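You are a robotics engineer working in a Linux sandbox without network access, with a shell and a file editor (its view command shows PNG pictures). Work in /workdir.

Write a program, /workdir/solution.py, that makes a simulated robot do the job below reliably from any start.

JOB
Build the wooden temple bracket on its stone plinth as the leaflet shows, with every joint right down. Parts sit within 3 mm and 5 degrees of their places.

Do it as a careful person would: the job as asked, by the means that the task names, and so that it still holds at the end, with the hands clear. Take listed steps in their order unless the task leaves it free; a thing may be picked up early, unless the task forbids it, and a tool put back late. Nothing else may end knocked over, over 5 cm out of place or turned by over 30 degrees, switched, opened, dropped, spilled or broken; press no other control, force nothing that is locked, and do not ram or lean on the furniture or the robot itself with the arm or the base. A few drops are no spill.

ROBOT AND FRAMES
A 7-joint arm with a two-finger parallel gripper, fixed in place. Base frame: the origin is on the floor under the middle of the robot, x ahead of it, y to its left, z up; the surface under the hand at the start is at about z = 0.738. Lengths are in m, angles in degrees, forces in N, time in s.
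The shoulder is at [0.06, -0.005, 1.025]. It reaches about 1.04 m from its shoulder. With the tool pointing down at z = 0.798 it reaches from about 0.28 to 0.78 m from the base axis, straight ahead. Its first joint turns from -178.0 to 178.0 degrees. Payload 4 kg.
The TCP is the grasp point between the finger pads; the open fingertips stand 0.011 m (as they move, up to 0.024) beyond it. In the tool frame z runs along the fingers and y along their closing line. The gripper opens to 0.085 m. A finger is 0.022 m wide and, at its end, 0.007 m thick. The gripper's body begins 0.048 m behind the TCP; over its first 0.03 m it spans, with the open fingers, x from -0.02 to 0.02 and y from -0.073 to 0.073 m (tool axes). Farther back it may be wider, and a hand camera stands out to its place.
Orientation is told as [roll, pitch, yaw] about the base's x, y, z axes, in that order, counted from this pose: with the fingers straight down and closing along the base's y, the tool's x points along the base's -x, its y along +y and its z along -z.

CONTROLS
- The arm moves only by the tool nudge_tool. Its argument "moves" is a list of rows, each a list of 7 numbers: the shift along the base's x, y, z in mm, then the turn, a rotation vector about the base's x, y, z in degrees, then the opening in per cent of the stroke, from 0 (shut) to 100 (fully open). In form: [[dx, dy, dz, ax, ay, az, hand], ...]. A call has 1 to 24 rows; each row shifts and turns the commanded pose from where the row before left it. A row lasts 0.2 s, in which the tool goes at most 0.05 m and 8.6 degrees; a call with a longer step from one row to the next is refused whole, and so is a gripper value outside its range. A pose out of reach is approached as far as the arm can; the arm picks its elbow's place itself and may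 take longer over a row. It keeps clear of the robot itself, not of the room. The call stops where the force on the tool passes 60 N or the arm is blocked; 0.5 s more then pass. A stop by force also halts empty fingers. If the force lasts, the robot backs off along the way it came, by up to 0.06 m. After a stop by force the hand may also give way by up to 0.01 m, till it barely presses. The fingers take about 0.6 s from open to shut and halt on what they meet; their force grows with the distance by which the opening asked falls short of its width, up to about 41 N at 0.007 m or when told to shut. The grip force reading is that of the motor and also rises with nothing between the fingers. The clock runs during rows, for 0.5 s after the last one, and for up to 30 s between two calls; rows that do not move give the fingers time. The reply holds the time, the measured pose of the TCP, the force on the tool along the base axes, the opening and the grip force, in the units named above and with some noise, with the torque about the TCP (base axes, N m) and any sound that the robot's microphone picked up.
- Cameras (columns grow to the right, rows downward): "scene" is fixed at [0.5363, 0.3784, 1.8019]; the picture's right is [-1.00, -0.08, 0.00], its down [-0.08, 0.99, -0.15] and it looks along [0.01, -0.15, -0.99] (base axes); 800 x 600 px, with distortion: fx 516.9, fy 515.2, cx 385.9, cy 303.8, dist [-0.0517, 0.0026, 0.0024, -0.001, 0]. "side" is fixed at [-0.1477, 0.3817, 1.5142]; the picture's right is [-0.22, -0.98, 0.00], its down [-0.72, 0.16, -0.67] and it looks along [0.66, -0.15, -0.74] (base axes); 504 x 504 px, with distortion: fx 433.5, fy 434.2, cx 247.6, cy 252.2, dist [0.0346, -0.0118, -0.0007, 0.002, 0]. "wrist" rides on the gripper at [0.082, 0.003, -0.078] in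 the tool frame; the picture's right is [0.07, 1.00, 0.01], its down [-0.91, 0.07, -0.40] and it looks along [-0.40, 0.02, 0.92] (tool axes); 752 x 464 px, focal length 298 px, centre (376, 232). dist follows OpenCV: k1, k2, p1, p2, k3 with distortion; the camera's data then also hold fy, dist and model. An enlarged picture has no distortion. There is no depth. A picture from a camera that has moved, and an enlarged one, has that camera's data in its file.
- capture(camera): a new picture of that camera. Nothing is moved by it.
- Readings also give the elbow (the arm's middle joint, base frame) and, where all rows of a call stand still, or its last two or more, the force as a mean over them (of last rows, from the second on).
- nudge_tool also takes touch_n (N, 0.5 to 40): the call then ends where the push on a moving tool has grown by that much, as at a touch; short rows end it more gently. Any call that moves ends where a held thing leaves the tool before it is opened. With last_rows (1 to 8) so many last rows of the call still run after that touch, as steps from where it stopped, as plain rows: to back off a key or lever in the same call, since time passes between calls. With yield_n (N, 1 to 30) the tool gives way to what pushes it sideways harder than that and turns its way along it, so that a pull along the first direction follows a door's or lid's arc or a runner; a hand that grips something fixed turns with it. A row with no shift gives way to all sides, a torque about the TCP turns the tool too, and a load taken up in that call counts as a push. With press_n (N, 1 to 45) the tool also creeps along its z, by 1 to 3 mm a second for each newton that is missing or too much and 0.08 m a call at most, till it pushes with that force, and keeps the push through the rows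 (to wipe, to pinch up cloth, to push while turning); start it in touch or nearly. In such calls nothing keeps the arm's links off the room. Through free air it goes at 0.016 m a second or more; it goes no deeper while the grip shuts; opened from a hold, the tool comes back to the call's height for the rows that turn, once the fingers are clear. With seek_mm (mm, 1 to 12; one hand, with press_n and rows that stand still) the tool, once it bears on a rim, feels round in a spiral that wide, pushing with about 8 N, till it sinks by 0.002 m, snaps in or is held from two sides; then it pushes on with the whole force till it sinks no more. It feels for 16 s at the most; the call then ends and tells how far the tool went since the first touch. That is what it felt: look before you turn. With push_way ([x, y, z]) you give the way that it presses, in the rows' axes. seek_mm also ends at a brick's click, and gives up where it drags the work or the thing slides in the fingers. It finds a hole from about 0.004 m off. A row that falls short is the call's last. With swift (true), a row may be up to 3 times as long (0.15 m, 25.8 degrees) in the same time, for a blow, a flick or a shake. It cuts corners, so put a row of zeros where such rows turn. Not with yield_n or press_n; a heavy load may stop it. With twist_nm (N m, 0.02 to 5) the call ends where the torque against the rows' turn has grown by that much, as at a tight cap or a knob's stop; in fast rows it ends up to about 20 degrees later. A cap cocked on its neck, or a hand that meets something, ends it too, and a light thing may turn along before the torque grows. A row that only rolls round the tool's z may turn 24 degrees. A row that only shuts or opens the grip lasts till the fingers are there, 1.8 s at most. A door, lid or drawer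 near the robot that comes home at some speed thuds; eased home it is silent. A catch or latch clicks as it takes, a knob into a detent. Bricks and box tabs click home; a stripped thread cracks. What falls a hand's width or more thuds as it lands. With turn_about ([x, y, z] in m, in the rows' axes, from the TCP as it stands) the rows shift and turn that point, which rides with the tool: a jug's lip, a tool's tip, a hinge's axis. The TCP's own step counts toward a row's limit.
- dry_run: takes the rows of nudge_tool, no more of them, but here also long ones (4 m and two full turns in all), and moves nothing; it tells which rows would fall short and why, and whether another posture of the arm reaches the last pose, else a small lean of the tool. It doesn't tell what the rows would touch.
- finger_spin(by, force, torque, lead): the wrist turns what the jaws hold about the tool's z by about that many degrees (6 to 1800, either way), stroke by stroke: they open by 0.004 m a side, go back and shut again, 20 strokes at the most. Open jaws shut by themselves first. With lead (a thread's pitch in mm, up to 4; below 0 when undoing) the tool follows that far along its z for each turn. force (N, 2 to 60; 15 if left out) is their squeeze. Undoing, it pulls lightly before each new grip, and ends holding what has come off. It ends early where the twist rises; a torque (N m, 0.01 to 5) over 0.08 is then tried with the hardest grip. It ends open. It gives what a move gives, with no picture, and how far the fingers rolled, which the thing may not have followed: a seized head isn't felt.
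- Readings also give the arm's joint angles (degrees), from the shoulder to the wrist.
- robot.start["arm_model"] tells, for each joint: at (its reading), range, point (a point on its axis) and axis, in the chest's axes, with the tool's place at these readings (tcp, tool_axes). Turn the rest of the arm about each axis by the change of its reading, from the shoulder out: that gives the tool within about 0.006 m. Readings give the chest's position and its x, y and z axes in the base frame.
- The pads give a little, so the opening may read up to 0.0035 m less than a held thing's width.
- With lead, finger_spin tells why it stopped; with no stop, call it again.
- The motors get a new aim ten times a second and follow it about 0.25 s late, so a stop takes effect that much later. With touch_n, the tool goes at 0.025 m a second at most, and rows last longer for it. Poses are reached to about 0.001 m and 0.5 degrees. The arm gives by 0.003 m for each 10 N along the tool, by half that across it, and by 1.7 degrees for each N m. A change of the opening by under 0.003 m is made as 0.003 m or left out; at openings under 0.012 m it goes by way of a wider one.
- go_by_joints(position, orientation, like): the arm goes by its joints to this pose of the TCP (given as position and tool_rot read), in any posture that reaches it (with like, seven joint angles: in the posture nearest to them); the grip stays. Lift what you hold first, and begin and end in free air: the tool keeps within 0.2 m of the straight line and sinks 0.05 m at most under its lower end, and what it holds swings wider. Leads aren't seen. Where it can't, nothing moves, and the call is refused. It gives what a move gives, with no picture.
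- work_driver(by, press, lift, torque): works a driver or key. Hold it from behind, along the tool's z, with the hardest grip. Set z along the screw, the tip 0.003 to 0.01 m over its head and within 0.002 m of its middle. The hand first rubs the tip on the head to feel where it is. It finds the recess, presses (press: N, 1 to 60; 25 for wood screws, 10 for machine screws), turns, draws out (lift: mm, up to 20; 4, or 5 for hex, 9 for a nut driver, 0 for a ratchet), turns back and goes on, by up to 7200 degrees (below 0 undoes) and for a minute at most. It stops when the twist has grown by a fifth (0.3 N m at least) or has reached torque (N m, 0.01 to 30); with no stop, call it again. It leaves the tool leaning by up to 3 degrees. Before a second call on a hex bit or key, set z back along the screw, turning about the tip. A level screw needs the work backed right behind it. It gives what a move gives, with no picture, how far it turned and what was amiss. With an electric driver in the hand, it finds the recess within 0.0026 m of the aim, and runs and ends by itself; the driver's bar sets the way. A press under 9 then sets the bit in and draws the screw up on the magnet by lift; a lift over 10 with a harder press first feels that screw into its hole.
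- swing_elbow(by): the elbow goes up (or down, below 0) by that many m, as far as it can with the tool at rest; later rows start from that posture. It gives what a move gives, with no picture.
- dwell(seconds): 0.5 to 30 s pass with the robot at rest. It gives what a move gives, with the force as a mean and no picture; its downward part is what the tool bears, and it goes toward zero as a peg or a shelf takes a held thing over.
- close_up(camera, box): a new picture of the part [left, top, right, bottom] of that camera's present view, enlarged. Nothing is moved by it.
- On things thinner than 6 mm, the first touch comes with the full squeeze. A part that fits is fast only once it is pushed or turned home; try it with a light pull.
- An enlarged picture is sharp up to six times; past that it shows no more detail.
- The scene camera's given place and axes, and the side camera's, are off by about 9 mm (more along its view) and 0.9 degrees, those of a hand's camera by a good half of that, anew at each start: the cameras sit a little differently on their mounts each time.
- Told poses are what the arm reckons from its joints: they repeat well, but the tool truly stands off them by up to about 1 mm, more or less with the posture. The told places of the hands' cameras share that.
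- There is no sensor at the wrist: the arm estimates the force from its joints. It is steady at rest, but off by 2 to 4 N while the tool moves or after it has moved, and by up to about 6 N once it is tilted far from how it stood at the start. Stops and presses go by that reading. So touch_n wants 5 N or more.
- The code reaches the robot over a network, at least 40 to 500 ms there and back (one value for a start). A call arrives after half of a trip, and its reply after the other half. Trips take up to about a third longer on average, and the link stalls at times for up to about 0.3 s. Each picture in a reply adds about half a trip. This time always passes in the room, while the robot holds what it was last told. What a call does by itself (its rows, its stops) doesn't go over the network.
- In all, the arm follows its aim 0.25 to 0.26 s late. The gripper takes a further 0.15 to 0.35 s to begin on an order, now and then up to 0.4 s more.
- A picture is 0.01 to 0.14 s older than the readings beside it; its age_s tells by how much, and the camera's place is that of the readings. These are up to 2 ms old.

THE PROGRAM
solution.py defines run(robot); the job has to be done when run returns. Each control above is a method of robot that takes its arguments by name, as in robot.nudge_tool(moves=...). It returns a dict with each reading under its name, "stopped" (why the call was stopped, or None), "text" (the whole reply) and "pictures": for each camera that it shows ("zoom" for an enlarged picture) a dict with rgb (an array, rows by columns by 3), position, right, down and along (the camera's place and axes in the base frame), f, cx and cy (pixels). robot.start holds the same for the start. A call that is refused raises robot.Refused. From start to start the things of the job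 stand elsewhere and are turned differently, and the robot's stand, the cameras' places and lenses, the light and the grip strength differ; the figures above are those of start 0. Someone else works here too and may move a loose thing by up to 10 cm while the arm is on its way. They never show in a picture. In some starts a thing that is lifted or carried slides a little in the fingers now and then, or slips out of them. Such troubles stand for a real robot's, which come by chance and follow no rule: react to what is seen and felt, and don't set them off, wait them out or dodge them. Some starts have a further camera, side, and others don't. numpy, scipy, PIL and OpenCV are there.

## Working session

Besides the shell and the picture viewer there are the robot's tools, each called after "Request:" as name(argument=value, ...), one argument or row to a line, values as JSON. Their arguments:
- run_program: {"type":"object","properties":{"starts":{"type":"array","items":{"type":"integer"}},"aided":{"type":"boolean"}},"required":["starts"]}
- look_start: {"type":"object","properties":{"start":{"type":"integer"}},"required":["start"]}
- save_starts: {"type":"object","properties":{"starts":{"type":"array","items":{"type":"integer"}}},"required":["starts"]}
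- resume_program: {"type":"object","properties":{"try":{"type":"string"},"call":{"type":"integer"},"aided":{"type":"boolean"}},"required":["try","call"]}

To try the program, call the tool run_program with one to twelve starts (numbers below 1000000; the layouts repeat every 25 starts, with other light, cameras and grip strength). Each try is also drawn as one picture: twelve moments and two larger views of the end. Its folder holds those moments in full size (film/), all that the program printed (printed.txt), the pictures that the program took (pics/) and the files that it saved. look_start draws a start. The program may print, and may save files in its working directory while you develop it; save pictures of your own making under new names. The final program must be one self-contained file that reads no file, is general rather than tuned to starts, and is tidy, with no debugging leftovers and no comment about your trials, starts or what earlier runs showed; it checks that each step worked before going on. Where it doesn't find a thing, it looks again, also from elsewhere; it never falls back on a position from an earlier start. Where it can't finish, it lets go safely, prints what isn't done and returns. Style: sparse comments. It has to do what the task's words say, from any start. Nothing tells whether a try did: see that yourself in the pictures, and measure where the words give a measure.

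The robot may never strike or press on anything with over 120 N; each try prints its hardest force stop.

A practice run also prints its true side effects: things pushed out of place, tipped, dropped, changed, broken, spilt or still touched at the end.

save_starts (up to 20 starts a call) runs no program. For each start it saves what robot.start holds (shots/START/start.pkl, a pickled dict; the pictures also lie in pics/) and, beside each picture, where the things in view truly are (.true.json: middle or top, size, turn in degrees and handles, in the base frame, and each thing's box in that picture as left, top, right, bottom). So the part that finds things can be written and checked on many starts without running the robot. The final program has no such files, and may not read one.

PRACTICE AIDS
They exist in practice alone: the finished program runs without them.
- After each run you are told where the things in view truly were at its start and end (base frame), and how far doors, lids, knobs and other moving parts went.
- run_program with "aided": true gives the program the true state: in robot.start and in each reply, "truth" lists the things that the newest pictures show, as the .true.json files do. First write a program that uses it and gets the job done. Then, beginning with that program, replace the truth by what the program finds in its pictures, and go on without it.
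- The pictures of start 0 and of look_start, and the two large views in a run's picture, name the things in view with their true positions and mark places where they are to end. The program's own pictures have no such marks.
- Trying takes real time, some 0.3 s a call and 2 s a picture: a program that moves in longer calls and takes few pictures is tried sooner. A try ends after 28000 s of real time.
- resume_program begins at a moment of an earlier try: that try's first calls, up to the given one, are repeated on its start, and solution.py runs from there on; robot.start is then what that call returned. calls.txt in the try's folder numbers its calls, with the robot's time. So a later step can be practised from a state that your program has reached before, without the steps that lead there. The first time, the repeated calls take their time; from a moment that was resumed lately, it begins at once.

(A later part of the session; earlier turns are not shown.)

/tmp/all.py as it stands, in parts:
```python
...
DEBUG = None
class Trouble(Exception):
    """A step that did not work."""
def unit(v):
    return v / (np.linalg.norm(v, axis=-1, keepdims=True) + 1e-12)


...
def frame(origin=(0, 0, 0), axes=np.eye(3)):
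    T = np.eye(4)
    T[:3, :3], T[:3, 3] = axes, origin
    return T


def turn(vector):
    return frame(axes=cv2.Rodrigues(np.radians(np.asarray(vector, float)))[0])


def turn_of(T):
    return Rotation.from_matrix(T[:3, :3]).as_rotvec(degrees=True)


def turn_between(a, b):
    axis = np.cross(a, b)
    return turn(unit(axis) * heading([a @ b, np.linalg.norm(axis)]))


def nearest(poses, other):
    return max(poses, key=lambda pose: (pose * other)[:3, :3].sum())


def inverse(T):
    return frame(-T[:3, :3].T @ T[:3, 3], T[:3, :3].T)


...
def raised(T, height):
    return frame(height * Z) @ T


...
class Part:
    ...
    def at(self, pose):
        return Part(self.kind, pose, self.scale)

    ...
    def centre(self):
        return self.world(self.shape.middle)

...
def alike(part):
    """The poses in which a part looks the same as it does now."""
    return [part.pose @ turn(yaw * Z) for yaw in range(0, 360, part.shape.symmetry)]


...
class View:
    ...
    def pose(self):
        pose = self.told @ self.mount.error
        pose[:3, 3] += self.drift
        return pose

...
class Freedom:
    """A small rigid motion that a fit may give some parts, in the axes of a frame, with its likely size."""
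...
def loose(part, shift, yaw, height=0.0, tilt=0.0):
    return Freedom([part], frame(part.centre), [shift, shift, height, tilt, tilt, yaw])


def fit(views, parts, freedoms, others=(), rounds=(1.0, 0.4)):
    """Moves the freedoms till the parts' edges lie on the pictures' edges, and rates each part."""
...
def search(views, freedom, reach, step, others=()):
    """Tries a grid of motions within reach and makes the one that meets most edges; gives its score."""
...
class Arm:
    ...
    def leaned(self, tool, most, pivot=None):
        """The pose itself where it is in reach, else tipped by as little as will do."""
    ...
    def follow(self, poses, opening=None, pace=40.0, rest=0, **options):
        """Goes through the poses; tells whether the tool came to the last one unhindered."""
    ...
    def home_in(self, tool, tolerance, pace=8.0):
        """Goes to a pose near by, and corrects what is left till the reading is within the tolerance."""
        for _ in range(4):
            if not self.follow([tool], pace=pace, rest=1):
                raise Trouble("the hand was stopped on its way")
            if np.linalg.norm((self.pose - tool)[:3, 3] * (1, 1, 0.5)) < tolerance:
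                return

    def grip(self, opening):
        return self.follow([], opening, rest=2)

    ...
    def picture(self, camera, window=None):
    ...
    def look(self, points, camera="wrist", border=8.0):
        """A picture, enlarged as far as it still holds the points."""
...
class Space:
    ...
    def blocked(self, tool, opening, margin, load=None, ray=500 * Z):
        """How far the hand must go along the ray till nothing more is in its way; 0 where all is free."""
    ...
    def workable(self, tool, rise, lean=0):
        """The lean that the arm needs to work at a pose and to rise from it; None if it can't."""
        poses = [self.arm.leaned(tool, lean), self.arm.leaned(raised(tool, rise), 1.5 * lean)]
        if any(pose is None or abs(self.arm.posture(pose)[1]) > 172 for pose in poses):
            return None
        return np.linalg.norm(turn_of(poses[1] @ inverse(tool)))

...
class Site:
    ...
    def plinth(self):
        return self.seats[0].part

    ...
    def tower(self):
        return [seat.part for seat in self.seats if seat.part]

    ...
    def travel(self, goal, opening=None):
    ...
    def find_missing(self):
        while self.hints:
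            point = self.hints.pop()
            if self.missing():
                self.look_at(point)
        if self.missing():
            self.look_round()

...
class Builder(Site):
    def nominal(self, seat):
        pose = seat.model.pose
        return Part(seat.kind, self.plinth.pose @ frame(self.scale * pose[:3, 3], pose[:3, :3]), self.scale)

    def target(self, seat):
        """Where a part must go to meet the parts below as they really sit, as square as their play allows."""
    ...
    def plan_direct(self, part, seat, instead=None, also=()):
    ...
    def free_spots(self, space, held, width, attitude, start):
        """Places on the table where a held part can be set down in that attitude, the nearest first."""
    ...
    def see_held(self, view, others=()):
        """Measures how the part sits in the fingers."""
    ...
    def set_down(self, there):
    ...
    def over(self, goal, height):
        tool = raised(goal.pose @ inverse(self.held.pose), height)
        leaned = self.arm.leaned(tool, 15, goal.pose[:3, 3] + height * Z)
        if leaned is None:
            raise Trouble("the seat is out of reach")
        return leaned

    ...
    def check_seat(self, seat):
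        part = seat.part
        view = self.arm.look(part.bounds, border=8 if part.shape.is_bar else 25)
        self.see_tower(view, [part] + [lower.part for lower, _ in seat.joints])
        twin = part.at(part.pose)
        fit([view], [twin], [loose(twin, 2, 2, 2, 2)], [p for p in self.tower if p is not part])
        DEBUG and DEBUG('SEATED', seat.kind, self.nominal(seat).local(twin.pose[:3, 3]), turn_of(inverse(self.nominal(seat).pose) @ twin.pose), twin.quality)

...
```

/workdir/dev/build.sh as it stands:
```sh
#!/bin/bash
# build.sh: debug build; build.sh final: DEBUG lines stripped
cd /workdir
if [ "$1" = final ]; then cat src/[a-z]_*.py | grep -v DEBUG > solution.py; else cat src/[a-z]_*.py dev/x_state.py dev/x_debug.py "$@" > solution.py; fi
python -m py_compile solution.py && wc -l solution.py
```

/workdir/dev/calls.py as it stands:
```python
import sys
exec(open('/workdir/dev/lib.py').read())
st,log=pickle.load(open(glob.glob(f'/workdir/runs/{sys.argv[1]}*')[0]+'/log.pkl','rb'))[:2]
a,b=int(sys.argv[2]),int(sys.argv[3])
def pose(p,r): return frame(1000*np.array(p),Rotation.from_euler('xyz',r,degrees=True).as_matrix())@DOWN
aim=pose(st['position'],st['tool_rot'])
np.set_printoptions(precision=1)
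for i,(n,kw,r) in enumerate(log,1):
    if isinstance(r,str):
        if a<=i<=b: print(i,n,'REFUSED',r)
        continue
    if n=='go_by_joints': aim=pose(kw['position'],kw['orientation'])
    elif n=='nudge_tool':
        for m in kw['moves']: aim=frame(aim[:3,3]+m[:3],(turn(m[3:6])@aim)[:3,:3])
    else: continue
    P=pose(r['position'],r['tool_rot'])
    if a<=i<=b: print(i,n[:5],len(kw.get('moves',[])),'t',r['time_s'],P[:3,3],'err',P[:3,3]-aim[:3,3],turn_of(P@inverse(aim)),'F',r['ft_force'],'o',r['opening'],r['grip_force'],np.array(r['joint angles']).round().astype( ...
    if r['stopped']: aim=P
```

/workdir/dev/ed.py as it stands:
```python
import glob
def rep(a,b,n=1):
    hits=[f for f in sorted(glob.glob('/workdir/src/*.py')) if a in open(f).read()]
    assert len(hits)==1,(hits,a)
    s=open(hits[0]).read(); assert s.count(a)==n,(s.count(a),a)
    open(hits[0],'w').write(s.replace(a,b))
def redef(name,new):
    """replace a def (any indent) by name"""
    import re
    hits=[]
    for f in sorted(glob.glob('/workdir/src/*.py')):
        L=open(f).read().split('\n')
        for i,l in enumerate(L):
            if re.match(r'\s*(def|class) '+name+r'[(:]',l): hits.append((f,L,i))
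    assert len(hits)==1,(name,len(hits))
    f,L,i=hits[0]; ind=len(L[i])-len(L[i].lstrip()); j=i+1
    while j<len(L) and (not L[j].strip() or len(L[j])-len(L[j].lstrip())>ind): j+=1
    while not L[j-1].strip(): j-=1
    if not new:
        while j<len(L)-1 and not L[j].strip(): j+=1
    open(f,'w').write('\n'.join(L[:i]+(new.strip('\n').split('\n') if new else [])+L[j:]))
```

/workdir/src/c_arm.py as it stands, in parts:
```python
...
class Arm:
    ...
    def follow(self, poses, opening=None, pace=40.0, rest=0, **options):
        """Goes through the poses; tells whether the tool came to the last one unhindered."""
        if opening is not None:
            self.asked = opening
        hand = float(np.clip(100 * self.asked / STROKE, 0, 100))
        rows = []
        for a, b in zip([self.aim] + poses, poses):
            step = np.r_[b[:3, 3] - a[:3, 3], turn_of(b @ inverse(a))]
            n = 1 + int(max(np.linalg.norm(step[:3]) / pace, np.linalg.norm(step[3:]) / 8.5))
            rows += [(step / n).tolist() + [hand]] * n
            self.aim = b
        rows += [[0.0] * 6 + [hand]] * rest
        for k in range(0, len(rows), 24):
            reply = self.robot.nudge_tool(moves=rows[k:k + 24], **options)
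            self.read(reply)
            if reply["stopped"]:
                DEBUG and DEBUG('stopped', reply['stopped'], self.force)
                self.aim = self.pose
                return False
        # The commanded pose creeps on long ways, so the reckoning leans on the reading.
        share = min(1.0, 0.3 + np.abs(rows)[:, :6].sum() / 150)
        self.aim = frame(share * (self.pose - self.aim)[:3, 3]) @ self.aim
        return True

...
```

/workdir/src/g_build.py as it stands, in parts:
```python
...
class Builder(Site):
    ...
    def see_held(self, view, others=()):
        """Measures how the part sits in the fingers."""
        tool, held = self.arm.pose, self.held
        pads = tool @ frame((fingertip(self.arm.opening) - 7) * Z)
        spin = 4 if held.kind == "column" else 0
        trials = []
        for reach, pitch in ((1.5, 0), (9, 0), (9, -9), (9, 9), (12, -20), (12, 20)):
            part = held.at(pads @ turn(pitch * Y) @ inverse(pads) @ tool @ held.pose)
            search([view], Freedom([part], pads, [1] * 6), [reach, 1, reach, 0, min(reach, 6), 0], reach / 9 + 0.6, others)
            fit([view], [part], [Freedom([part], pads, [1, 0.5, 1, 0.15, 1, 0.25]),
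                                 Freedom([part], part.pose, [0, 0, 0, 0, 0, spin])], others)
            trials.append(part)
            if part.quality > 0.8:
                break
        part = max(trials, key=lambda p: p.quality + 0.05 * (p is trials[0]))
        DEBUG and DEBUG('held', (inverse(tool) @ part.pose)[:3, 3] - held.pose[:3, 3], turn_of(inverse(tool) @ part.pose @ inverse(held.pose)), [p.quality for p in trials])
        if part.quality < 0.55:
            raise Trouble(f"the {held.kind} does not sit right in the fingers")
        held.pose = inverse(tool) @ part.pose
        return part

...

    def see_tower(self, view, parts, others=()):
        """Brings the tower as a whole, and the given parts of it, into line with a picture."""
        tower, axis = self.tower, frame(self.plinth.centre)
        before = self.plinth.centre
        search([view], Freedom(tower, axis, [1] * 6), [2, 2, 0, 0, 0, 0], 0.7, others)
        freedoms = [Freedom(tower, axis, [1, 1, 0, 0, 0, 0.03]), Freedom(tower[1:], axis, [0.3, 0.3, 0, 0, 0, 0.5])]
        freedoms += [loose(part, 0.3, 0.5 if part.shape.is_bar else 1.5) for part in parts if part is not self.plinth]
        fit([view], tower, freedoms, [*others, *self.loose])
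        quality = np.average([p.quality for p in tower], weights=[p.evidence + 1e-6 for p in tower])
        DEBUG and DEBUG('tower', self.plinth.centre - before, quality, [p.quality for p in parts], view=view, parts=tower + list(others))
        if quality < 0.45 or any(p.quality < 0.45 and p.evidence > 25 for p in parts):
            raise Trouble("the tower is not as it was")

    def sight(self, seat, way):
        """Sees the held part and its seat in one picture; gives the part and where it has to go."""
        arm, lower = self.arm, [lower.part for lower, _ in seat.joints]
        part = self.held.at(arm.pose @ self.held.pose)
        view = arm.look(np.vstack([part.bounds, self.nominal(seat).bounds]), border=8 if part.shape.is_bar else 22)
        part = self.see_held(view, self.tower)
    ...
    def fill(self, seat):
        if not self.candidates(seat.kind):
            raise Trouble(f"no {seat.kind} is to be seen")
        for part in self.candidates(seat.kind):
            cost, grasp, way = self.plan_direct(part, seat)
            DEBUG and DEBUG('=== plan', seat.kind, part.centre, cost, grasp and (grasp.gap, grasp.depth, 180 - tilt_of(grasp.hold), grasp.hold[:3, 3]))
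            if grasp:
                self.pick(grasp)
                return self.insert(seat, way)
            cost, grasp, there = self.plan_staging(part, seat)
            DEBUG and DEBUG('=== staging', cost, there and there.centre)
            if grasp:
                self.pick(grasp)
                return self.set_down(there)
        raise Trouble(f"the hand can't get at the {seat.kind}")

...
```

View /tmp/m.png

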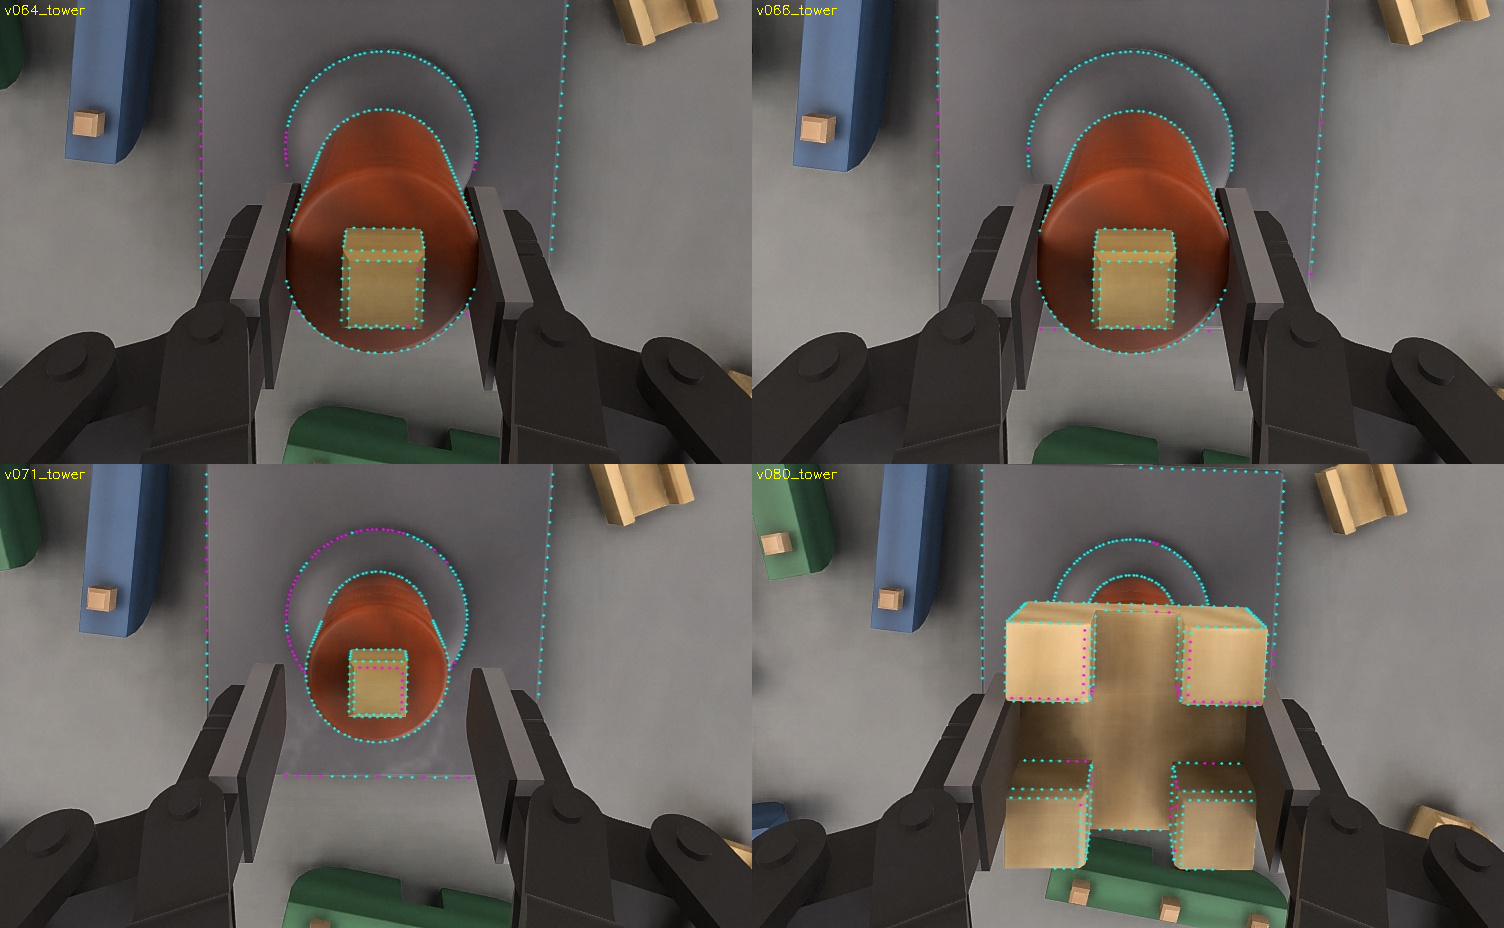

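```bash
cd /workdir/dev; cat > /tmp/e.py <<'EOF'
from ed import *
rep('''        self.aim = frame(share * (self.pose - self.aim)[:3, 3]) @ self.aim
''','''        twist = turn(0.3 * turn_of(inverse(self.aim) @ self.pose))
        self.aim = frame(share * (self.pose - self.aim)[:3, 3]) @ self.aim @ twist
''')
redef('see_tower','''
    def see_tower(self, view, parts, others=()):
        """Brings the woodwork as a whole, and the given parts of it, into line with a picture."""
        upper, axis = self.tower[1:] or self.tower, frame(self.plinth.centre)
        others = [*others, *(part for part in self.parts if part not in upper)]
        twins = {part: part.at(part.pose) for part in upper}
        group = list(twins.values())
        search([view], Freedom(group, axis, [1] * 6), [2, 2, 0, 0, 0, 0], 0.7, others)
        freedoms = [Freedom(group, axis, [0.7, 0.7, 0, 0, 0, 0.05 if self.plinth in upper else 0.5])]
        freedoms += [loose(twins[p], 0.3, 0.5 if p.shape.is_bar else 1.5) for p in parts if p is not self.plinth]
        fit([view], group, freedoms, others)
        quality = np.average([p.quality for p in group], weights=[p.evidence + 1e-6 for p in group])
        DEBUG and DEBUG('tower', group[0].centre - upper[0].centre, quality, [twins[p].quality for p in parts if p in upper], view=view, parts=group + others)
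        if quality < 0.55 or any(twins[p].quality < 0.45 and twins[p].evidence > 25 for p in parts if p in upper):
            raise Trouble("the tower is not as it was")
        for part, twin in twins.items():
            part.pose = twin.pose
''')
redef('sight','''
    def sight(self, seat, with_tower=True):
        """Sees the held part and its seat in one picture; gives the part."""
        part = self.held.at(self.arm.pose @ self.held.pose)
        view = self.arm.look(np.vstack([part.bounds, self.nominal(seat).bounds]), border=8 if part.shape.is_bar else 22)
        part = self.see_held(view, self.tower)
        if with_tower:
            self.see_tower(view, [lower.part for lower, _ in seat.joints], [part])
        DEBUG and DEBUG('  sight', (lambda T: (T[:3, 3], turn_of(T)))(inverse(nearest(alike(self.target(seat)), part.pose)) @ part.pose), 'F', self.arm.force)
        return part

    def goal(self, seat):
        """The target, turned that way round which suits the present hold."""
        placing = self.placing(self.space(), self.held.pose, self.width, seat)
        if not placing:
            raise Trouble(f"the {seat.kind} can't be seated as it is held")
        return self.held.at(nearest(alike(self.target(seat)), placing[1]))
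''')
redef('insert','''
    def approach(self, seat):
        """Comes over the seat; a broad part stays a little back, so that the camera sees the tenon."""
        goal, space = self.goal(seat), self.space()
        tool = self.over(goal, seat.entry * self.scale + 16)
        back = frame(-(goal.shape.high[0] + 8) * unit(tool[:3, 0] * (1, 1, 0))) @ tool
        if seat.step <= 3 and space.workable(back, 0) is not None and not space.blocked(back, self.width, 3, self.held):
            tool = back
        self.travel(tool)
        self.sight(seat)

    def lower(self, seat, offset):
        """One try at the joint, that far off its middle; tells whether the part went right down."""
        arm, entry = self.arm, seat.entry * self.scale
        for _ in range(3):
            goal, before = self.goal(seat), self.held.bounds
            start = goal.at(frame(offset @ goal.pose[:3, :2].T) @ goal.pose)
            arm.follow([self.over(start, entry + 8)], pace=15)
            arm.home_in(self.over(start, entry + 3), 0.6)
            self.sight(seat, with_tower=False)
            if np.abs(self.held.bounds - before).max() < 0.6:
                break
        # Once in, the part eases the joints below towards the middle of their play.
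        stray = (self.nominal(seat).centre - goal.centre) * (1, 1, 0)
        easing = unit(stray) * min(np.linalg.norm(stray), 0.7 if seat.step > 5 else 0.3) + goal.centre - start.centre
        heights = np.linspace(entry + 2, 0, int(entry / 1.5) + 3)
        arm.follow([frame(easing * max(1 - height / 4, 0)) @ self.over(start, height) for height in heights],
                   touch_n=8 if seat.model.pose[:2, 3].any() else 14, rest=1)
        part = self.sight(seat, with_tower=False)
        return part.centre[2] - goal.centre[2] < 2

    def insert(self, seat):
        arm = self.arm
        for offset in 0.8 * np.array([(0, 0), (0, 0), (1, 0), (-1, 0), (0, 1), (0, -1)]):
            self.approach(seat)
            if self.lower(seat, offset):
                break
            DEBUG and DEBUG('TROUBLE', 'retry', seat.kind)
            self.rise(seat.entry + 8, 4)
        else:
            raise Trouble(f"the {seat.kind} does not go down")
        self.let_go(arm.opening + 7, 32)
        seat.part = self.target(seat)
        self.check_seat(seat)
''')
redef('let_go','''
    def rise(self, height, pace):
        poses = [self.arm.leaned(raised(self.arm.aim, z), 25) for z in np.linspace(0, height, 6)[1:]]
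        self.arm.follow([pose for pose in poses if pose is not None], pace=pace, rest=1)

    def let_go(self, opening, height):
        self.arm.grip(opening)
        self.held = None
        self.rise(height, 10)
''')
rep('''            cost, grasp, way = self.plan_direct(part, seat)''','''            cost, grasp, _ = self.plan_direct(part, seat)''')
rep('return self.insert(seat, way)','return self.insert(seat)')
rep('''        tool, held = self.arm.pose, self.held
''','''        tool, held = self.arm.pose, self.held
        if self.arm.opening < 4:
            raise Trouble(f"the {held.kind} has slipped out")
''')
rep(''', [p.quality for p in trials])''',''', [p.quality for p in trials], view=view if len(trials) > 1 else None, parts=[part])''')
redef('recover','''
    def put_aside(self):
        part = self.held.at(self.arm.pose @ self.held.pose)
        up = part.pose[:3, np.abs(part.pose[2, :3]).argmax()]
        attitude = turn_between(up * np.sign(up[2]), Z) @ frame(axes=part.pose[:3, :3])
        there = next(self.free_spots(self.space(), self.held, self.width, attitude, part.centre), None)
        if not there:
            raise Trouble(f"there is no room to put the {part.kind} down")
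        self.set_down(there)

    def recover(self):
        arm = self.arm
        if self.held:
            arm.follow([], rest=4)
            DEBUG and DEBUG('opening', arm.opening, self.width, arm.pose[:3, 3])
            if arm.opening < 4:
                self.hints.append(arm.pose[:3, 3])
                self.held = None
            else:
                self.put_aside()
        self.find_missing()
''')
EOF
PYTHONPATH=. python /tmp/e.py; ./build.sh
```

```text
1816 solution.py
```

Request:
run_program(
  starts=[0,8],
)

```text
start 0: the program ran to its end; ended at 188 s after 120 calls; force stops 0; side effects: none; picture: runs/017_start0/film.png
truly, at the start (base frame, m): stone plinth middle [0.566, 0.321, 0.762], turned 59.0 degrees; round column middle [0.723, 0.187, 0.768], turned 159.0 degrees; large cross block middle [0.667, 0.106, 0.753], turned 108.0 degrees; short blue arm middle [0.286, 0.387, 0.753], turned 133.0 degrees; short green arm middle [0.442, 0.225, 0.753], turned 170.0 degrees; grooved block middle [0.76, -0.074, 0.748], turned -116.0 degrees; grooved block middle [0.892, 0.253, 0.748], turned -167.0 degrees; grooved block middle [0.534, 0.147, 0.748], turned 135.0 degrees; grooved block middle [0.643, 0.009, 0.748], turned -23.0 degrees; small cross block middle [0.599, 0.155, 0.748], turned -57.0 degrees; long blue arm middle [0.289, 0.572, 0.753], turned -122.0 degrees; long green arm middle [0.417, 0.468, 0.753], turned 47.0 degrees; grooved block middle [0.75, 0.141, 0.748], turned 61.0 degrees; grooved block middle [0.756, 0.035, 0.748], turned -84.0 degrees; grooved block middle [0.875, 0.128, 0.748], turned -107.0 degrees; grooved block middle [0.716, 0.249, 0.748], turned 153.0 degrees
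truly, at the end (base frame, m): stone plinth middle [0.566, 0.321, 0.762], turned 59.0 degrees; round column middle [0.566, 0.322, 0.801], turned 149.0 degrees; large cross block middle [0.565, 0.322, 0.836], turned 59.0 degrees; short blue arm middle [0.339, 0.394, 0.747], turned 151.0 degrees; short green arm middle [0.442, 0.225, 0.753], turned 170.0 degrees; grooved block middle [0.76, -0.074, 0.748], turned -116.0 degrees; grooved block middle [0.892, 0.253, 0.748], turned -167.0 degrees; grooved block middle [0.534, 0.147, 0.748], turned 135.0 degrees; grooved block middle [0.643, 0.009, 0.748], turned -23.0 degrees; small cross block middle [0.599, 0.155, 0.748], turned -57.0 degrees; long blue arm middle [0.289, 0.572, 0.753], turned -122.0 degrees; long green arm middle [0.417, 0.468, 0.753], turned 47.0 degrees; grooved block middle [0.75, 0.141, 0.748], turned 61.0 degrees; grooved block middle [0.756, 0.035, 0.748], turned -84.0 degrees; grooved block middle [0.875, 0.128, 0.748], turned -107.0 degrees; grooved block middle [0.716, 0.249, 0.748], turned 153.0 degrees
110  171  145 TROUBLE short blue arm the hand was stopped on its way
119  182  154 TROUBLE short blue arm the hand can't get at the short blue arm
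119  182  155 TROUBLE short blue arm the hand can't get at the short blue arm
119  182  155 TROUBLE short blue arm the hand can't get at the short blue arm
119  182  156 TROUBLE short blue arm the hand can't get at the short blue arm
120  188  158 END 17

start 8: the program ran to its end; ended at 694 s after 485 calls; force stops 0; side effects: none; picture: runs/017_start8/film.png
truly, at the start (base frame, m): stone plinth middle [0.571, 0.159, 0.762], turned -176.0 degrees; round column middle [0.685, 0.15, 0.769], turned -138.0 degrees; large cross block middle [0.709, -0.087, 0.753], turned -26.0 degrees; short blue arm middle [0.452, 0.474, 0.753], turned 81.0 degrees; short green arm middle [0.458, 0.332, 0.753], turned -106.0 degrees; grooved block middle [0.516, 0.004, 0.747], turned 57.0 degrees; grooved block middle [0.552, -0.157, 0.747], turned 27.0 degrees; grooved block middle [0.412, -0.252, 0.747], turned 128.0 degrees; grooved block middle [0.661, -0.193, 0.747], turned -51.0 degrees; small cross block middle [0.432, 0.047, 0.747], turned 23.0 degrees; long blue arm middle [0.657, 0.458, 0.753], turned -14.0 degrees; long green arm middle [0.691, 0.311, 0.753], turned -13.0 degrees; grooved block middle [0.627, -0.078, 0.747], turned -47.0 degrees; grooved block middle [0.643, 0.014, 0.747], turned -159.0 degrees; grooved block middle [0.562, 0.046, 0.747], turned -107.0 degrees; grooved block middle [0.444, 0.231, 0.747], turned -136.0 degrees
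truly, at the end (base frame, m): stone plinth middle [0.571, 0.159, 0.762], turned -176.0 degrees; round column middle [0.571, 0.159, 0.805], turned 94.0 degrees; large cross block middle [0.571, 0.159, 0.843], turned 3.0 degrees; short blue arm middle [0.571, 0.159, 0.862], turned 3.0 degrees; short green arm middle [0.571, 0.159, 0.862], turned -87.0 degrees; grooved block middle [0.569, 0.205, 0.881], turned 93.0 degrees; grooved block middle [0.657, 0.165, 0.919], turned -87.0 degrees; grooved block middle [0.567, 0.246, 0.919], turned 4.0 degrees; grooved block middle [0.575, 0.074, 0.919], turned -177.0 degrees; small cross block middle [0.571, 0.16, 0.882], turned -87.0 degrees; long blue arm middle [0.571, 0.16, 0.899], turned 3.0 degrees; long green arm middle [0.571, 0.16, 0.899], turned 93.0 degrees; grooved block middle [0.485, 0.155, 0.919], turned 93.0 degrees; grooved block middle [0.573, 0.115, 0.882], turned -87.0 degrees; grooved block middle [0.526, 0.157, 0.882], turned 3.0 degrees; grooved block middle [0.616, 0.162, 0.882], turned 3.0 degrees
162  226  201 TROUBLE grooved block the fingers met something at the grooved block
177  252  217 TROUBLE grooved block the fingers met something at the grooved block
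192  279  235 TROUBLE grooved block the fingers met something at the grooved block
477  681  627 TROUBLE green beam the green beam does not sit right in the fingers
480  684  630 TROUBLE green beam the green beam does not sit right in the fingers
483  687  633 TROUBLE green beam the green beam does not sit right in the fingers
485  694  636 END 2
```

```bash
cd /workdir; grep -v found runs/017_start0/debug.txt | cut -c1-230 | sed -n 4,70p; grep found runs/017_start0/debug.txt | tail -1
```

```text
 55   63   71 === make room green beam [492.04 379.03 747.91] [385.9  281.63 747.91]
 58   91   82 locate green beam [-0.05  0.21  0.35] 1.00
 61   96   84 gripped 17.20 17.48 [-1.6 -0.6 -0.1]
 65  108   95 held [ 0.51  0.26 -0.15] [-0.01 -1.11  0.08] (1.00)
 69  113   99 === plan column [722.6  186.7  768.31] 0.26 (7 23.31 15.00 [-9.27  0.   51.5 ])
 72  118  102 locate column [ 0.34 -0.3  -0.06] 0.99
 75  123  104 gripped 36.70 36.90 [-0.6  0.7  0.6]
 78  127  109 held [0.21 0.37 0.33] [-0.02  0.14  0.07] (0.97)
 78  127  109 tower [-0.03 -0.29  0.  ] 0.64 (0.64)
 78  127  109   sight ([  0.08 -25.84  29.51] [0.49 0.04 0.15]) F [-0.9  0.1 -0.5]
 81  130  111 held [-0.03  0.    0.01] [ 0.05 -0.05 -0.06] (0.98)
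 81  130  111   sight ([-0.65 -0.16 17.34] [-0.23  0.18  0.18]) F [-0.8  2.1  0.4]
 83  133  115 held [-0.06  0.04 -0.06] [ 0.02 -0.09 -0.14] (0.98)
 83  133  115   sight ([0.01 0.11 0.24] [-0.28  0.1  -0.17]) F [-0.4  0.8 -0.5]
 86  136  117 tower [ 0.42  0.15 -0.  ] 0.99 (0.99)
 86  136  117 SEATED column [ 0.28 -0.32 -0.09] [-0.05  0.07 -0.05] 0.99
 86  136  117 === plan large cross block [667.53 106.39 752.77] 0.26 (7 21.36 15.00 [-4.25  0.   30.63])
 89  141  120 locate large cross block [0.26 0.04 0.01] 0.94
 92  146  123 gripped 50.40 50.50 [-0.6  0.4 -0.2]
 95  151  130 held [-0.32  0.36  0.6 ] [-0.07 -0.84  0.05] (0.92)
 95  151  130 tower [-0.09  0.04  0.  ] 0.92 (0.92)
 95  151  130   sight ([  1.14 -34.68  25.6 ] [-0.73  0.16 -0.01]) F [-0.1  1.2  0.5]
 98  153  132 held [-0.1   0.06 -0.12] [-0.   -0.3  -0.06] (0.92)
 98  153  132   sight ([ 0.09  0.29 13.14] [-0.36  0.04  0.02]) F [0.2 0.7 0.3]
100  156  135 held [ 0.02  0.02 -0.01] [-0.02  0.02 -0.01] (0.94)
100  156  135   sight ([-0.45 -0.58  0.38] [0.08 0.29 0.03]) F [-0.4  0.2  0.6]
103  159  138 tower [-0.35  0.13 -0.  ] 0.94 (0.94 1.00)
103  159  138 SEATED large cross block [0.17 0.28 0.02] [-0.07 -0.23 -0.01] 0.94
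103  159  138 === plan short blue arm [285.96 387.17 752.77] 0.26 (7 9.71 15.00 [15.82  0.   45.64])
105  164  140 locate short blue arm [-0.24 -0.27  0.27] 0.97
108  168  142 gripped 17.20 17.48 [-0.9 -0.4  0.2]
110  171  145 stopped stopped in row 6: the held thing left the tool; the commanded pose is now the measured one [-0.6  0.4 -0.4]
110  171  145 TROUBLE short blue arm the hand was stopped on its way
111  173  146 opening 0.00 17.20 [347.8 376.6 827. ]
119  182  153 === plan short blue arm [339.77 394.04 746.94] inf None
119  182  154 === staging inf None
119  182  154 TROUBLE short blue arm the hand can't get at the short blue arm
119  182  154 === plan short blue arm [339.77 394.04 746.94] inf None
119  182  155 === staging inf None
119  182  155 TROUBLE short blue arm the hand can't get at the short blue arm
119  182  155 === plan short blue arm [339.77 394.04 746.94] inf None
119  182  155 === staging inf None
119  182  155 TROUBLE short blue arm the hand can't get at the short blue arm
119  182  155 === plan short blue arm [339.77 394.04 746.94] inf None
119  182  156 === staging inf None
119  182  156 TROUBLE short blue arm the hand can't get at the short blue arm
120  188  158 END 17
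119  182  153 found short blue arm [339.77 394.04 746.94] 0.89 90.00
```

```bash
cd /workdir; awk '($1>=155 && $1<=210) || $1>=455' runs/017_start8/debug.txt | cut -c1-230
```

```text
156  216  193 tower [-0.02 -0.01 -0.  ] 0.94 (0.97 0.97 0.94)
156  216  193 SEATED small cross block [ 0.6  -0.24 -0.17] [ 0.18  0.1  -0.25] 0.97
156  216  193 === plan grooved block [561.73  46.48 747.33] 0.27 (7 15.76 0.00 [-0.    0.   28.73])
159  222  196 locate grooved block [-0.18  0.19 -0.06] 0.95
161  225  199 stopped stopped in row 6: the force on the tool changed by as much as was asked; the commanded pose now lies on the row's line, as far along as the tool got [ 0.1 -1.6 -1.9]
162  226  201 TROUBLE grooved block the fingers met something at the grooved block
170  236  208 found grooved block [561.72  46.61 747.33] 0.88 0.00
170  236  208 === plan grooved block [561.72  46.61 747.33] 0.27 (7 15.76 0.00 [-0.    0.   28.73])
173  247  213 locate grooved block [ 0.08 -0.09  0.04] 0.93
176  251  216 stopped stopped in row 6: the force on the tool changed by as much as was asked; the commanded pose now lies on the row's line, as far along as the tool got [ 0.2 -2.4 -1.8]
177  252  217 TROUBLE grooved block the fingers met something at the grooved block
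185  262  224 found grooved block [561.9   46.59 747.33] 0.87 0.00
185  262  225 === plan grooved block [561.9   46.59 747.33] 0.27 (7 15.76 0.00 [-0.    0.   28.73])
188  273  230 locate grooved block [-0.48 -0.22  0.2 ] 0.95
191  278  234 stopped stopped in row 6: the force on the tool changed by as much as was asked; the commanded pose now lies on the row's line, as far along as the tool got [ 2.  -1.3  0.1]
192  279  235 TROUBLE grooved block the fingers met something at the grooved block
200  289  242 found grooved block [562.03  46.56 747.33] 0.87 0.00
200  289  243 === plan grooved block [562.03  46.56 747.33] 0.27 (7 15.76 0.00 [-0.    0.   28.73])
203  300  248 locate grooved block [-0.48  0.02  0.18] 0.92
206  304  253 gripped 31.40 31.51 [ 0.7 -6.3  0.7]
209  310  262 held [-2.37  0.25  0.34] [0.02 0.8  0.04] (0.86)
209  310  262 tower [ 1.01 -1.98 -0.  ] 0.87 (1.00)
209  310  262   sight ([ 3.05 -4.09 21.79] [-0.38  1.29  0.26]) F [ 1.3 -2.8 -1.2]
456  656  583 held [-2.39 -0.07 -1.88] [-0.   -3.73 -0.03] (0.65 0.66 0.74 0.60 0.64 0.49)
456  656  583   sight ([ 2.62 -0.37  4.27] [ 0.06 -3.93 -0.21]) F [ 2.5 -2.7 -0.2]
456  656  583 TROUBLE retry green beam
459  660  593 held [1.99 0.38 2.6 ] [-0.02  3.25 -0.28] (0.74 0.73 0.63 0.80 0.67 0.50)
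459  660  593 tower [-0.07 -0.16 -0.  ] 0.72 (1.00 0.93 0.60)
459  660  593   sight ([-1.32  1.12 33.54] [0.18 3.32 1.13]) F [ 2.8 -1.  -1.8]
463  664  596 held [ 0.15 -0.32 -0.32] [0.01 0.13 0.22] (0.67 0.75 0.73 0.65 0.60 0.42)
463  664  596   sight ([-0.49 -0.43 23.62] [-0.26  0.27  0.  ]) F [ 0.6 -1.2 -1.5]
466  665  598 held [ 0.19  0.04 -0.43] [-0.01  0.17  0.08] (0.74 0.77 0.74 0.62 0.60 0.41)
466  665  598   sight ([-0.83 -0.22 23.84] [-0.26  0.42 -0.08]) F [ 2.3 -2.  -2.5]
472  670  602 held [-1.03 -0.08  0.51] [-0.01 -0.11 -0.06] (0.76 0.77 0.78 0.65 0.44 0.39)
472  670  602   sight ([ 1.76 -0.58 23.19] [-0.13 -0.14  0.01]) F [ 3.1 -1.6 -2.2]
474  675  615 held [ 0.01  0.   -1.51] [-0. -0. -0.] (0.00 0.00 0.00 0.00 0.00 0.00)
474  675  615 TROUBLE green beam the green beam does not sit right in the fingers
475  676  619 opening 18.90 18.90 [482.6 190.3 957.1]
477  681  627 held [-1.01  0.   -1.  ] [-0.   -0.61 -0.  ] (0.00 0.00 0.00 0.00 0.00 0.00)
477  681  627 TROUBLE green beam the green beam does not sit right in the fingers
478  682  628 opening 18.90 18.90 [540.3 338.1 786.5]
480  684  630 held [-1.01  0.   -1.  ] [-0.   -0.61  0.  ] (0.00 0.00 0.00 0.00 0.00 0.00)
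480  684  630 TROUBLE green beam the green beam does not sit right in the fingers
481  685  631 opening 18.90 18.90 [541.4 338.4 786.2]
483  687  633 held [-1.01  0.   -1.  ] [-0.   -0.61  0.  ] (0.00 0.00 0.00 0.00 0.00 0.00)
483  687  633 TROUBLE green beam the green beam does not sit right in the fingers
485  694  636 END 2
```

```bash
cd /workdir; python dev/calls.py 017_start8 153 215 | cut -c1-220; python dev/calls.py 017_start0 104 112 x| cut -c1-320
```

```text
154 nudge 2 t 214.6 [566.  158.8 900.7] err [ 0.9 -0.9 -0.5] [-0.1  0.2  0. ] F [2.5, -1.5, -1.2] o 0.0387 0.0 [32 30 18 99 -8 38 -8]  
155 nudge 6 t 216.3 [565.6 158.8 933.1] err [ 0.5 -0.9 -0.1] [-0.1  0.2  0. ] F [2.3, -1.9, -2.1] o 0.0387 0.1 [32 27 18 96 -7 43 -8]  
157 nudge 1 t 217.5 [566.4 159.1 937.1] err [ 1.3 -0.6 -0.5] [-0.1  0.1  0. ] F [1.5, -1.6, -1.8] o 0.0387 0.1 [32 27 18 96 -7 44 -9]  
158 nudge 20 t 222.1 [561.   45.6 805. ] err [ 0.2 -1.7 -0.7] [0.3 0.1 0.1] F [0.2, 0.9, -1.5] o 0.0454 0.1 [ 29  47  41  94 -37  53 -82]  
160 nudge 3 t 223.4 [562.   46.8 788.7] err [ 0.6 -1.6 -1.2] [0.4 0.1 0.1] F [1.6, 0.0, -0.4] o 0.0454 0.1 [ 29  49  40  94 -38  51 -81]  
161 nudge 6 t 225.2 [563.3  43.7 775.8] err [ 2.1 -4.6  9.4] [ 1.4 -0.2 -0.1] F [0.1, -1.6, -1.9] o 0.0454 0.1 [ 27  50  38  95 -40  49 -79] stopped in row 6: the force on the tool changed by as much a 
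162 nudge 2 t 226.2 [561.8  46.8 804.9] err [ 0.3  0.1 -0.4] [-0.1  0.1 -0.1] F [1.5, -2.7, -0.6] o 0.0454 0.1 [ 29  47  41  94 -37  53 -82]  
163 nudge 1 t 227.3 [561.8  46.8 805.2] err [ 0.3  0.1 -0.1] [-0.   0.2 -0.2] F [1.6, -2.7, -0.5] o 0.0454 0.0 [ 29  47  41  94 -37  53 -82]  
164 nudge 24 t 232.6 [571.5  36.9 895.2] err [ 0.1 -0.4  0.3] [-0.1 -0.1  0. ] F [0.8, -1.2, -1.0] o 0.0851 0.0 [-4 33 -7 92 -3 50 72]  
165 nudge 15 t 236.2 [576.   31.7 938.6] err [-0.3 -0.9 -1.2] [ 0.1 -0.1 -0.3] F [1.2, -1.6, -3.2] o 0.0851 0.1 [-16  43 -30  70  11  80 150]  
171 nudge 24 t 243.1 [567.3  41.9 901.4] err [ 0.1 -0.2 -0.9] [-0.3 -0.  -0. ] F [3.0, -1.2, -1.2] o 0.0451 0.0 [ 19  33  20  91 -10  55  -6]  
172 nudge 16 t 246.8 [562.1  46.3 805.4] err [ 0.1 -1.2 -1.1] [-0.4  0.1  0.1] F [2.1, -1.6, -1.1] o 0.0451 0.1 [ 30  47  41  94 -36  53 -82]  
174 nudge 4 t 248.3 [560.7  47.  790.1] err [-1.  -0.7 -0.3] [-0.1  0.1  0.1] F [1.1, -0.3, -1.1] o 0.0451 0.0 [ 29  48  39  95 -38  51 -81]  
175 nudge 2 t 249.3 [561.7  47.  790. ] err [-0.5 -0.5 -0.1] [-0.1  0.1  0.2] F [0.5, -0.9, -1.4] o 0.0451 0.1 [ 29  48  39  95 -38  51 -81]  
176 nudge 6 t 251.0 [562.8  43.1 776.6] err [ 0.6 -4.3 10.4] [ 1.1 -0.1  0. ] F [0.2, -2.4, -1.8] o 0.0451 0.0 [ 27  49  38  95 -40  49 -79] stopped in row 6: the force on the tool changed by as much a 
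177 nudge 2 t 252.0 [561.8  46.5 806.2] err [ 0.  -0.   0.8] [-0.6  0.2  0.1] F [2.7, -0.3, -1.8] o 0.0451 0.0 [ 30  47  41  94 -36  53 -83]  
178 nudge 1 t 253.0 [561.7  46.5 805.6] err [-0.1 -0.   0.2] [-0.6  0.2  0.1] F [2.7, -0.7, -1.8] o 0.0451 0.0 [ 30  47  40  94 -36  53 -83]  
179 nudge 24 t 258.4 [571.4  37.3 895.3] err [-0.4  0.1  0.7] [ 0.3 -0.1  0.2] F [2.5, -0.3, -4.6] o 0.0851 0.0 [-4 33 -8 92 -2 50 72]  
180 nudge 15 t 262.0 [576.1  32.6 939. ] err [-0.7  0.  -0.2] [-0.1  0.6  0.1] F [0.6, -0.2, 0.1] o 0.0851 0.0 [-16  44 -30  69  12  80 150]  
186 nudge 24 t 269.0 [567.3  42.1 901.5] err [-0.4  0.6  0.2] [-0.1 -0.6  0.2] F [1.4, -2.3, 0.2] o 0.0451 0.1 [ 19  33  20  91 -10  54  -6]  
187 nudge 16 t 272.8 [562.4  47.1 805.5] err [-0.2  0.6 -0. ] [-0.3  0.2  0. ] F [1.6, -0.2, -1.1] o 0.0451 0.0 [ 29  47  40  94 -36  53 -82]  
189 nudge 4 t 274.3 [560.6  46.  789.3] err [-1.   0.2 -0.2] [-0.4  0.4 -0. ] F [1.8, -1.2, -1.9] o 0.0451 0.1 [ 28  48  39  95 -37  51 -82]  
190 nudge 2 t 275.3 [561.9  46.3 789.7] err [-0.   0.3  0.1] [-0.2 -0.1 -0. ] F [2.3, -1.3, -1.6] o 0.0451 0.0 [ 28  48  39  95 -38  50 -81]  
191 nudge 6 t 277.6 [563.2  41.5 770.2] err [ 1.4 -4.5  4.4] [ 1.3 -0.4 -0.4] F [2.0, -1.3, 0.1] o 0.0451 0.1 [ 26  50  36  96 -40  48 -78] stopped in row 6: the force on the tool changed by as much a 
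192 nudge 3 t 278.8 [561.7  46.3 805.5] err [ 0.3 -0.1 -0. ] [-0.2  0.1  0.1] F [1.9, -1.5, -2.0] o 0.0451 0.1 [ 29  47  40  94 -36  52 -82]  
193 nudge 1 t 279.8 [561.1  46.  804.8] err [-0.3 -0.4 -0.7] [-0.2  0.1  0.1] F [2.0, -1.8, -2.1] o 0.0451 0.0 [ 29  47  40  94 -36  52 -82]  
194 nudge 24 t 285.2 [571.1  36.9 895. ] err [-0.3 -0.3 -0.1] [ 0.3 -0.2  0.1] F [0.4, -1.6, -2.0] o 0.0851 0.1 [-5 33 -8 92 -2 50 72]  
195 nudge 15 t 288.8 [575.9  32.3 939.3] err [-0.4 -0.2 -0.5] [ 0.2  0.3 -0.1] F [1.0, -1.8, -0.9] o 0.0851 0.1 [-16  44 -31  69  12  80 150]  
201 nudge 24 t 295.9 [567.1  41.3 901.6] err [-0.4 -0.3 -0.1] [-0.3 -0.4  0.3] F [1.4, 0.3, -1.4] o 0.0451 0.0 [ 19  33  19  91 -10  54  -7]  
202 nudge 16 t 299.6 [561.1  46.4 805.8] err [-1.4 -0.4 -0. ] [-0.6  0.2  0.3] F [0.7, -1.6, 0.4] o 0.0451 0.0 [ 29  47  39  94 -35  52 -83]  
204 nudge 4 t 301.1 [561.7  46.6 788.8] err [-1.2 -0.4 -0.7] [-0.2  0.1  0.2] F [-0.7, -1.2, 0.0] o 0.0451 0.0 [ 28  48  38  95 -37  50 -82]  
205 nudge 6 t 302.9 [562.7  42.5 767.9] err [-0.2 -4.5  1.8] [ 0.8 -0.1 -0.1] F [1.8, -7.4, 0.2] o 0.0451 0.1 [ 26  50  36  95 -39  48 -80]  
206 nudge 2 t 304.4 [562.4  43.7 766.4] err [-0.5 -3.3  0.3] [0.5 0.1 0. ] F [0.7, -6.3, 0.7] o 0.0314 30.2 [ 26  50  36  95 -39  48 -80]  
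207 nudge 2 t 305.5 [561.3  47.  779.6] err [-0.9 -2.1  0.4] [ 0.4  0.  -0. ] F [1.4, -6.0, -0.8] o 0.0314 29.7 [ 28  49  37  95 -38  49 -81]  
208 nudge 21 t 310.4 [525.1 158.4 922.2] err [-1.3  0.5  0.4] [ 0.1 -0.3  0.4] F [1.3, -2.8, -1.2] o 0.0314 29.9 [ 29  31  16  89 -10  61  -6]  
210 nudge 1 t 311.5 [529.2 154.7 913.6] err [-1.2  0.4 -0.6] [-0.  -0.3  0.4] F [1.4, -0.9, -2.0] o 0.0314 30.0 [ 28  32  16  88 -10  61  -5]  
211 nudge 2 t 312.5 [528.7 154.9 909.5] err [-1.6  0.6 -0.2] [-0.  -0.4  0.5] F [1.5, -1.1, -1.7] o 0.0314 30.3 [ 28  33  16  89 -10  60  -5]  
213 nudge 8 t 314.8 [528.2 155.1 902.3] err [-2.1  0.2  1.7] [-0.2  0.   0.1] F [-1.5, -2.8, 3.8] o 0.0314 29.7 [ 28  34  16  88 -10  60  -6]  
215 nudge 2 t 316.6 [528.2 155.1 901.4] err [-2.1  0.2  0.8] [-0.2  0.   0.1] F [1.4, -2.2, -1.4] o 0.0384 0.1 [ 28  34  16  89 -10  60  -6]  
104 nudge 19 t 163.9 [268.  405.8 811.1] err [ 3.1 -0.9  1.2] [ 0.2 -0.3 -0. ] F [-2.1, -0.4, -0.7] o 0.0315 0.0 [  80   41   13   97    7   50 -121]  []
106 nudge 3 t 165.3 [266.6 406.6 796.4] err [ 2.5 -0.9  1.4] [ 0.1 -0.3  0. ] F [-1.5, -0.3, 1.3] o 0.0315 0.0 [  80   43   13   97    6   48 -121]  []
107 nudge 5 t 166.9 [267.1 407.5 778.1] err [ 2.7 -0.1  0.9] [ 0.3 -0.3  0.1] F [-1.3, -0.2, -1.2] o 0.0315 0.1 [  79   45   12   98    7   45 -122]  []
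108 nudge 2 t 168.3 [267.  407.3 778.2] err [ 2.6 -0.3  1. ] [ 0.2 -0.2  0. ] F [-0.9, -0.4, 0.2] o 0.0172 40.5 [  79   45   12   98    7   45 -122]  []
109 nudge 3 t 169.5 [266.9 407.1 792.7] err [ 2.5 -0.   1.3] [-0.2 -0.2  0.1] F [-1.1, -1.0, -2.0] o 0.0172 40.8 [  80   44   12   97    7   48 -122]  []
110 nudge 20 t 171.2 [347.4 376.8 826.9] err [-201.7   78.2  -78.7] [ -0.1   0.1 -76.1] F [-0.6, 0.4, -0.4] o 0.0 33.4 [ 66  36   6 103  18  39 -92] stopped in row 6: the held thing left the tool; the commande []
111 nudge 4 t 172.6 [347.8 376.6 827. ] err [ 0.4 -0.2  0.1] [-0.  -0.1 -0.1] F [0.0, 0.1, -0.5] o 0.0 33.6 [ 66  36   6 103  18  39 -92]  []
112 nudge 1 t 173.5 [347.7 376.7 827. ] err [ 0.3 -0.1  0.1] [-0.  -0.1 -0.1] F [-0.1, 0.2, -0.5] o 0.0 32.9 [ 66  36   6 103  18  39 -92]  []
```

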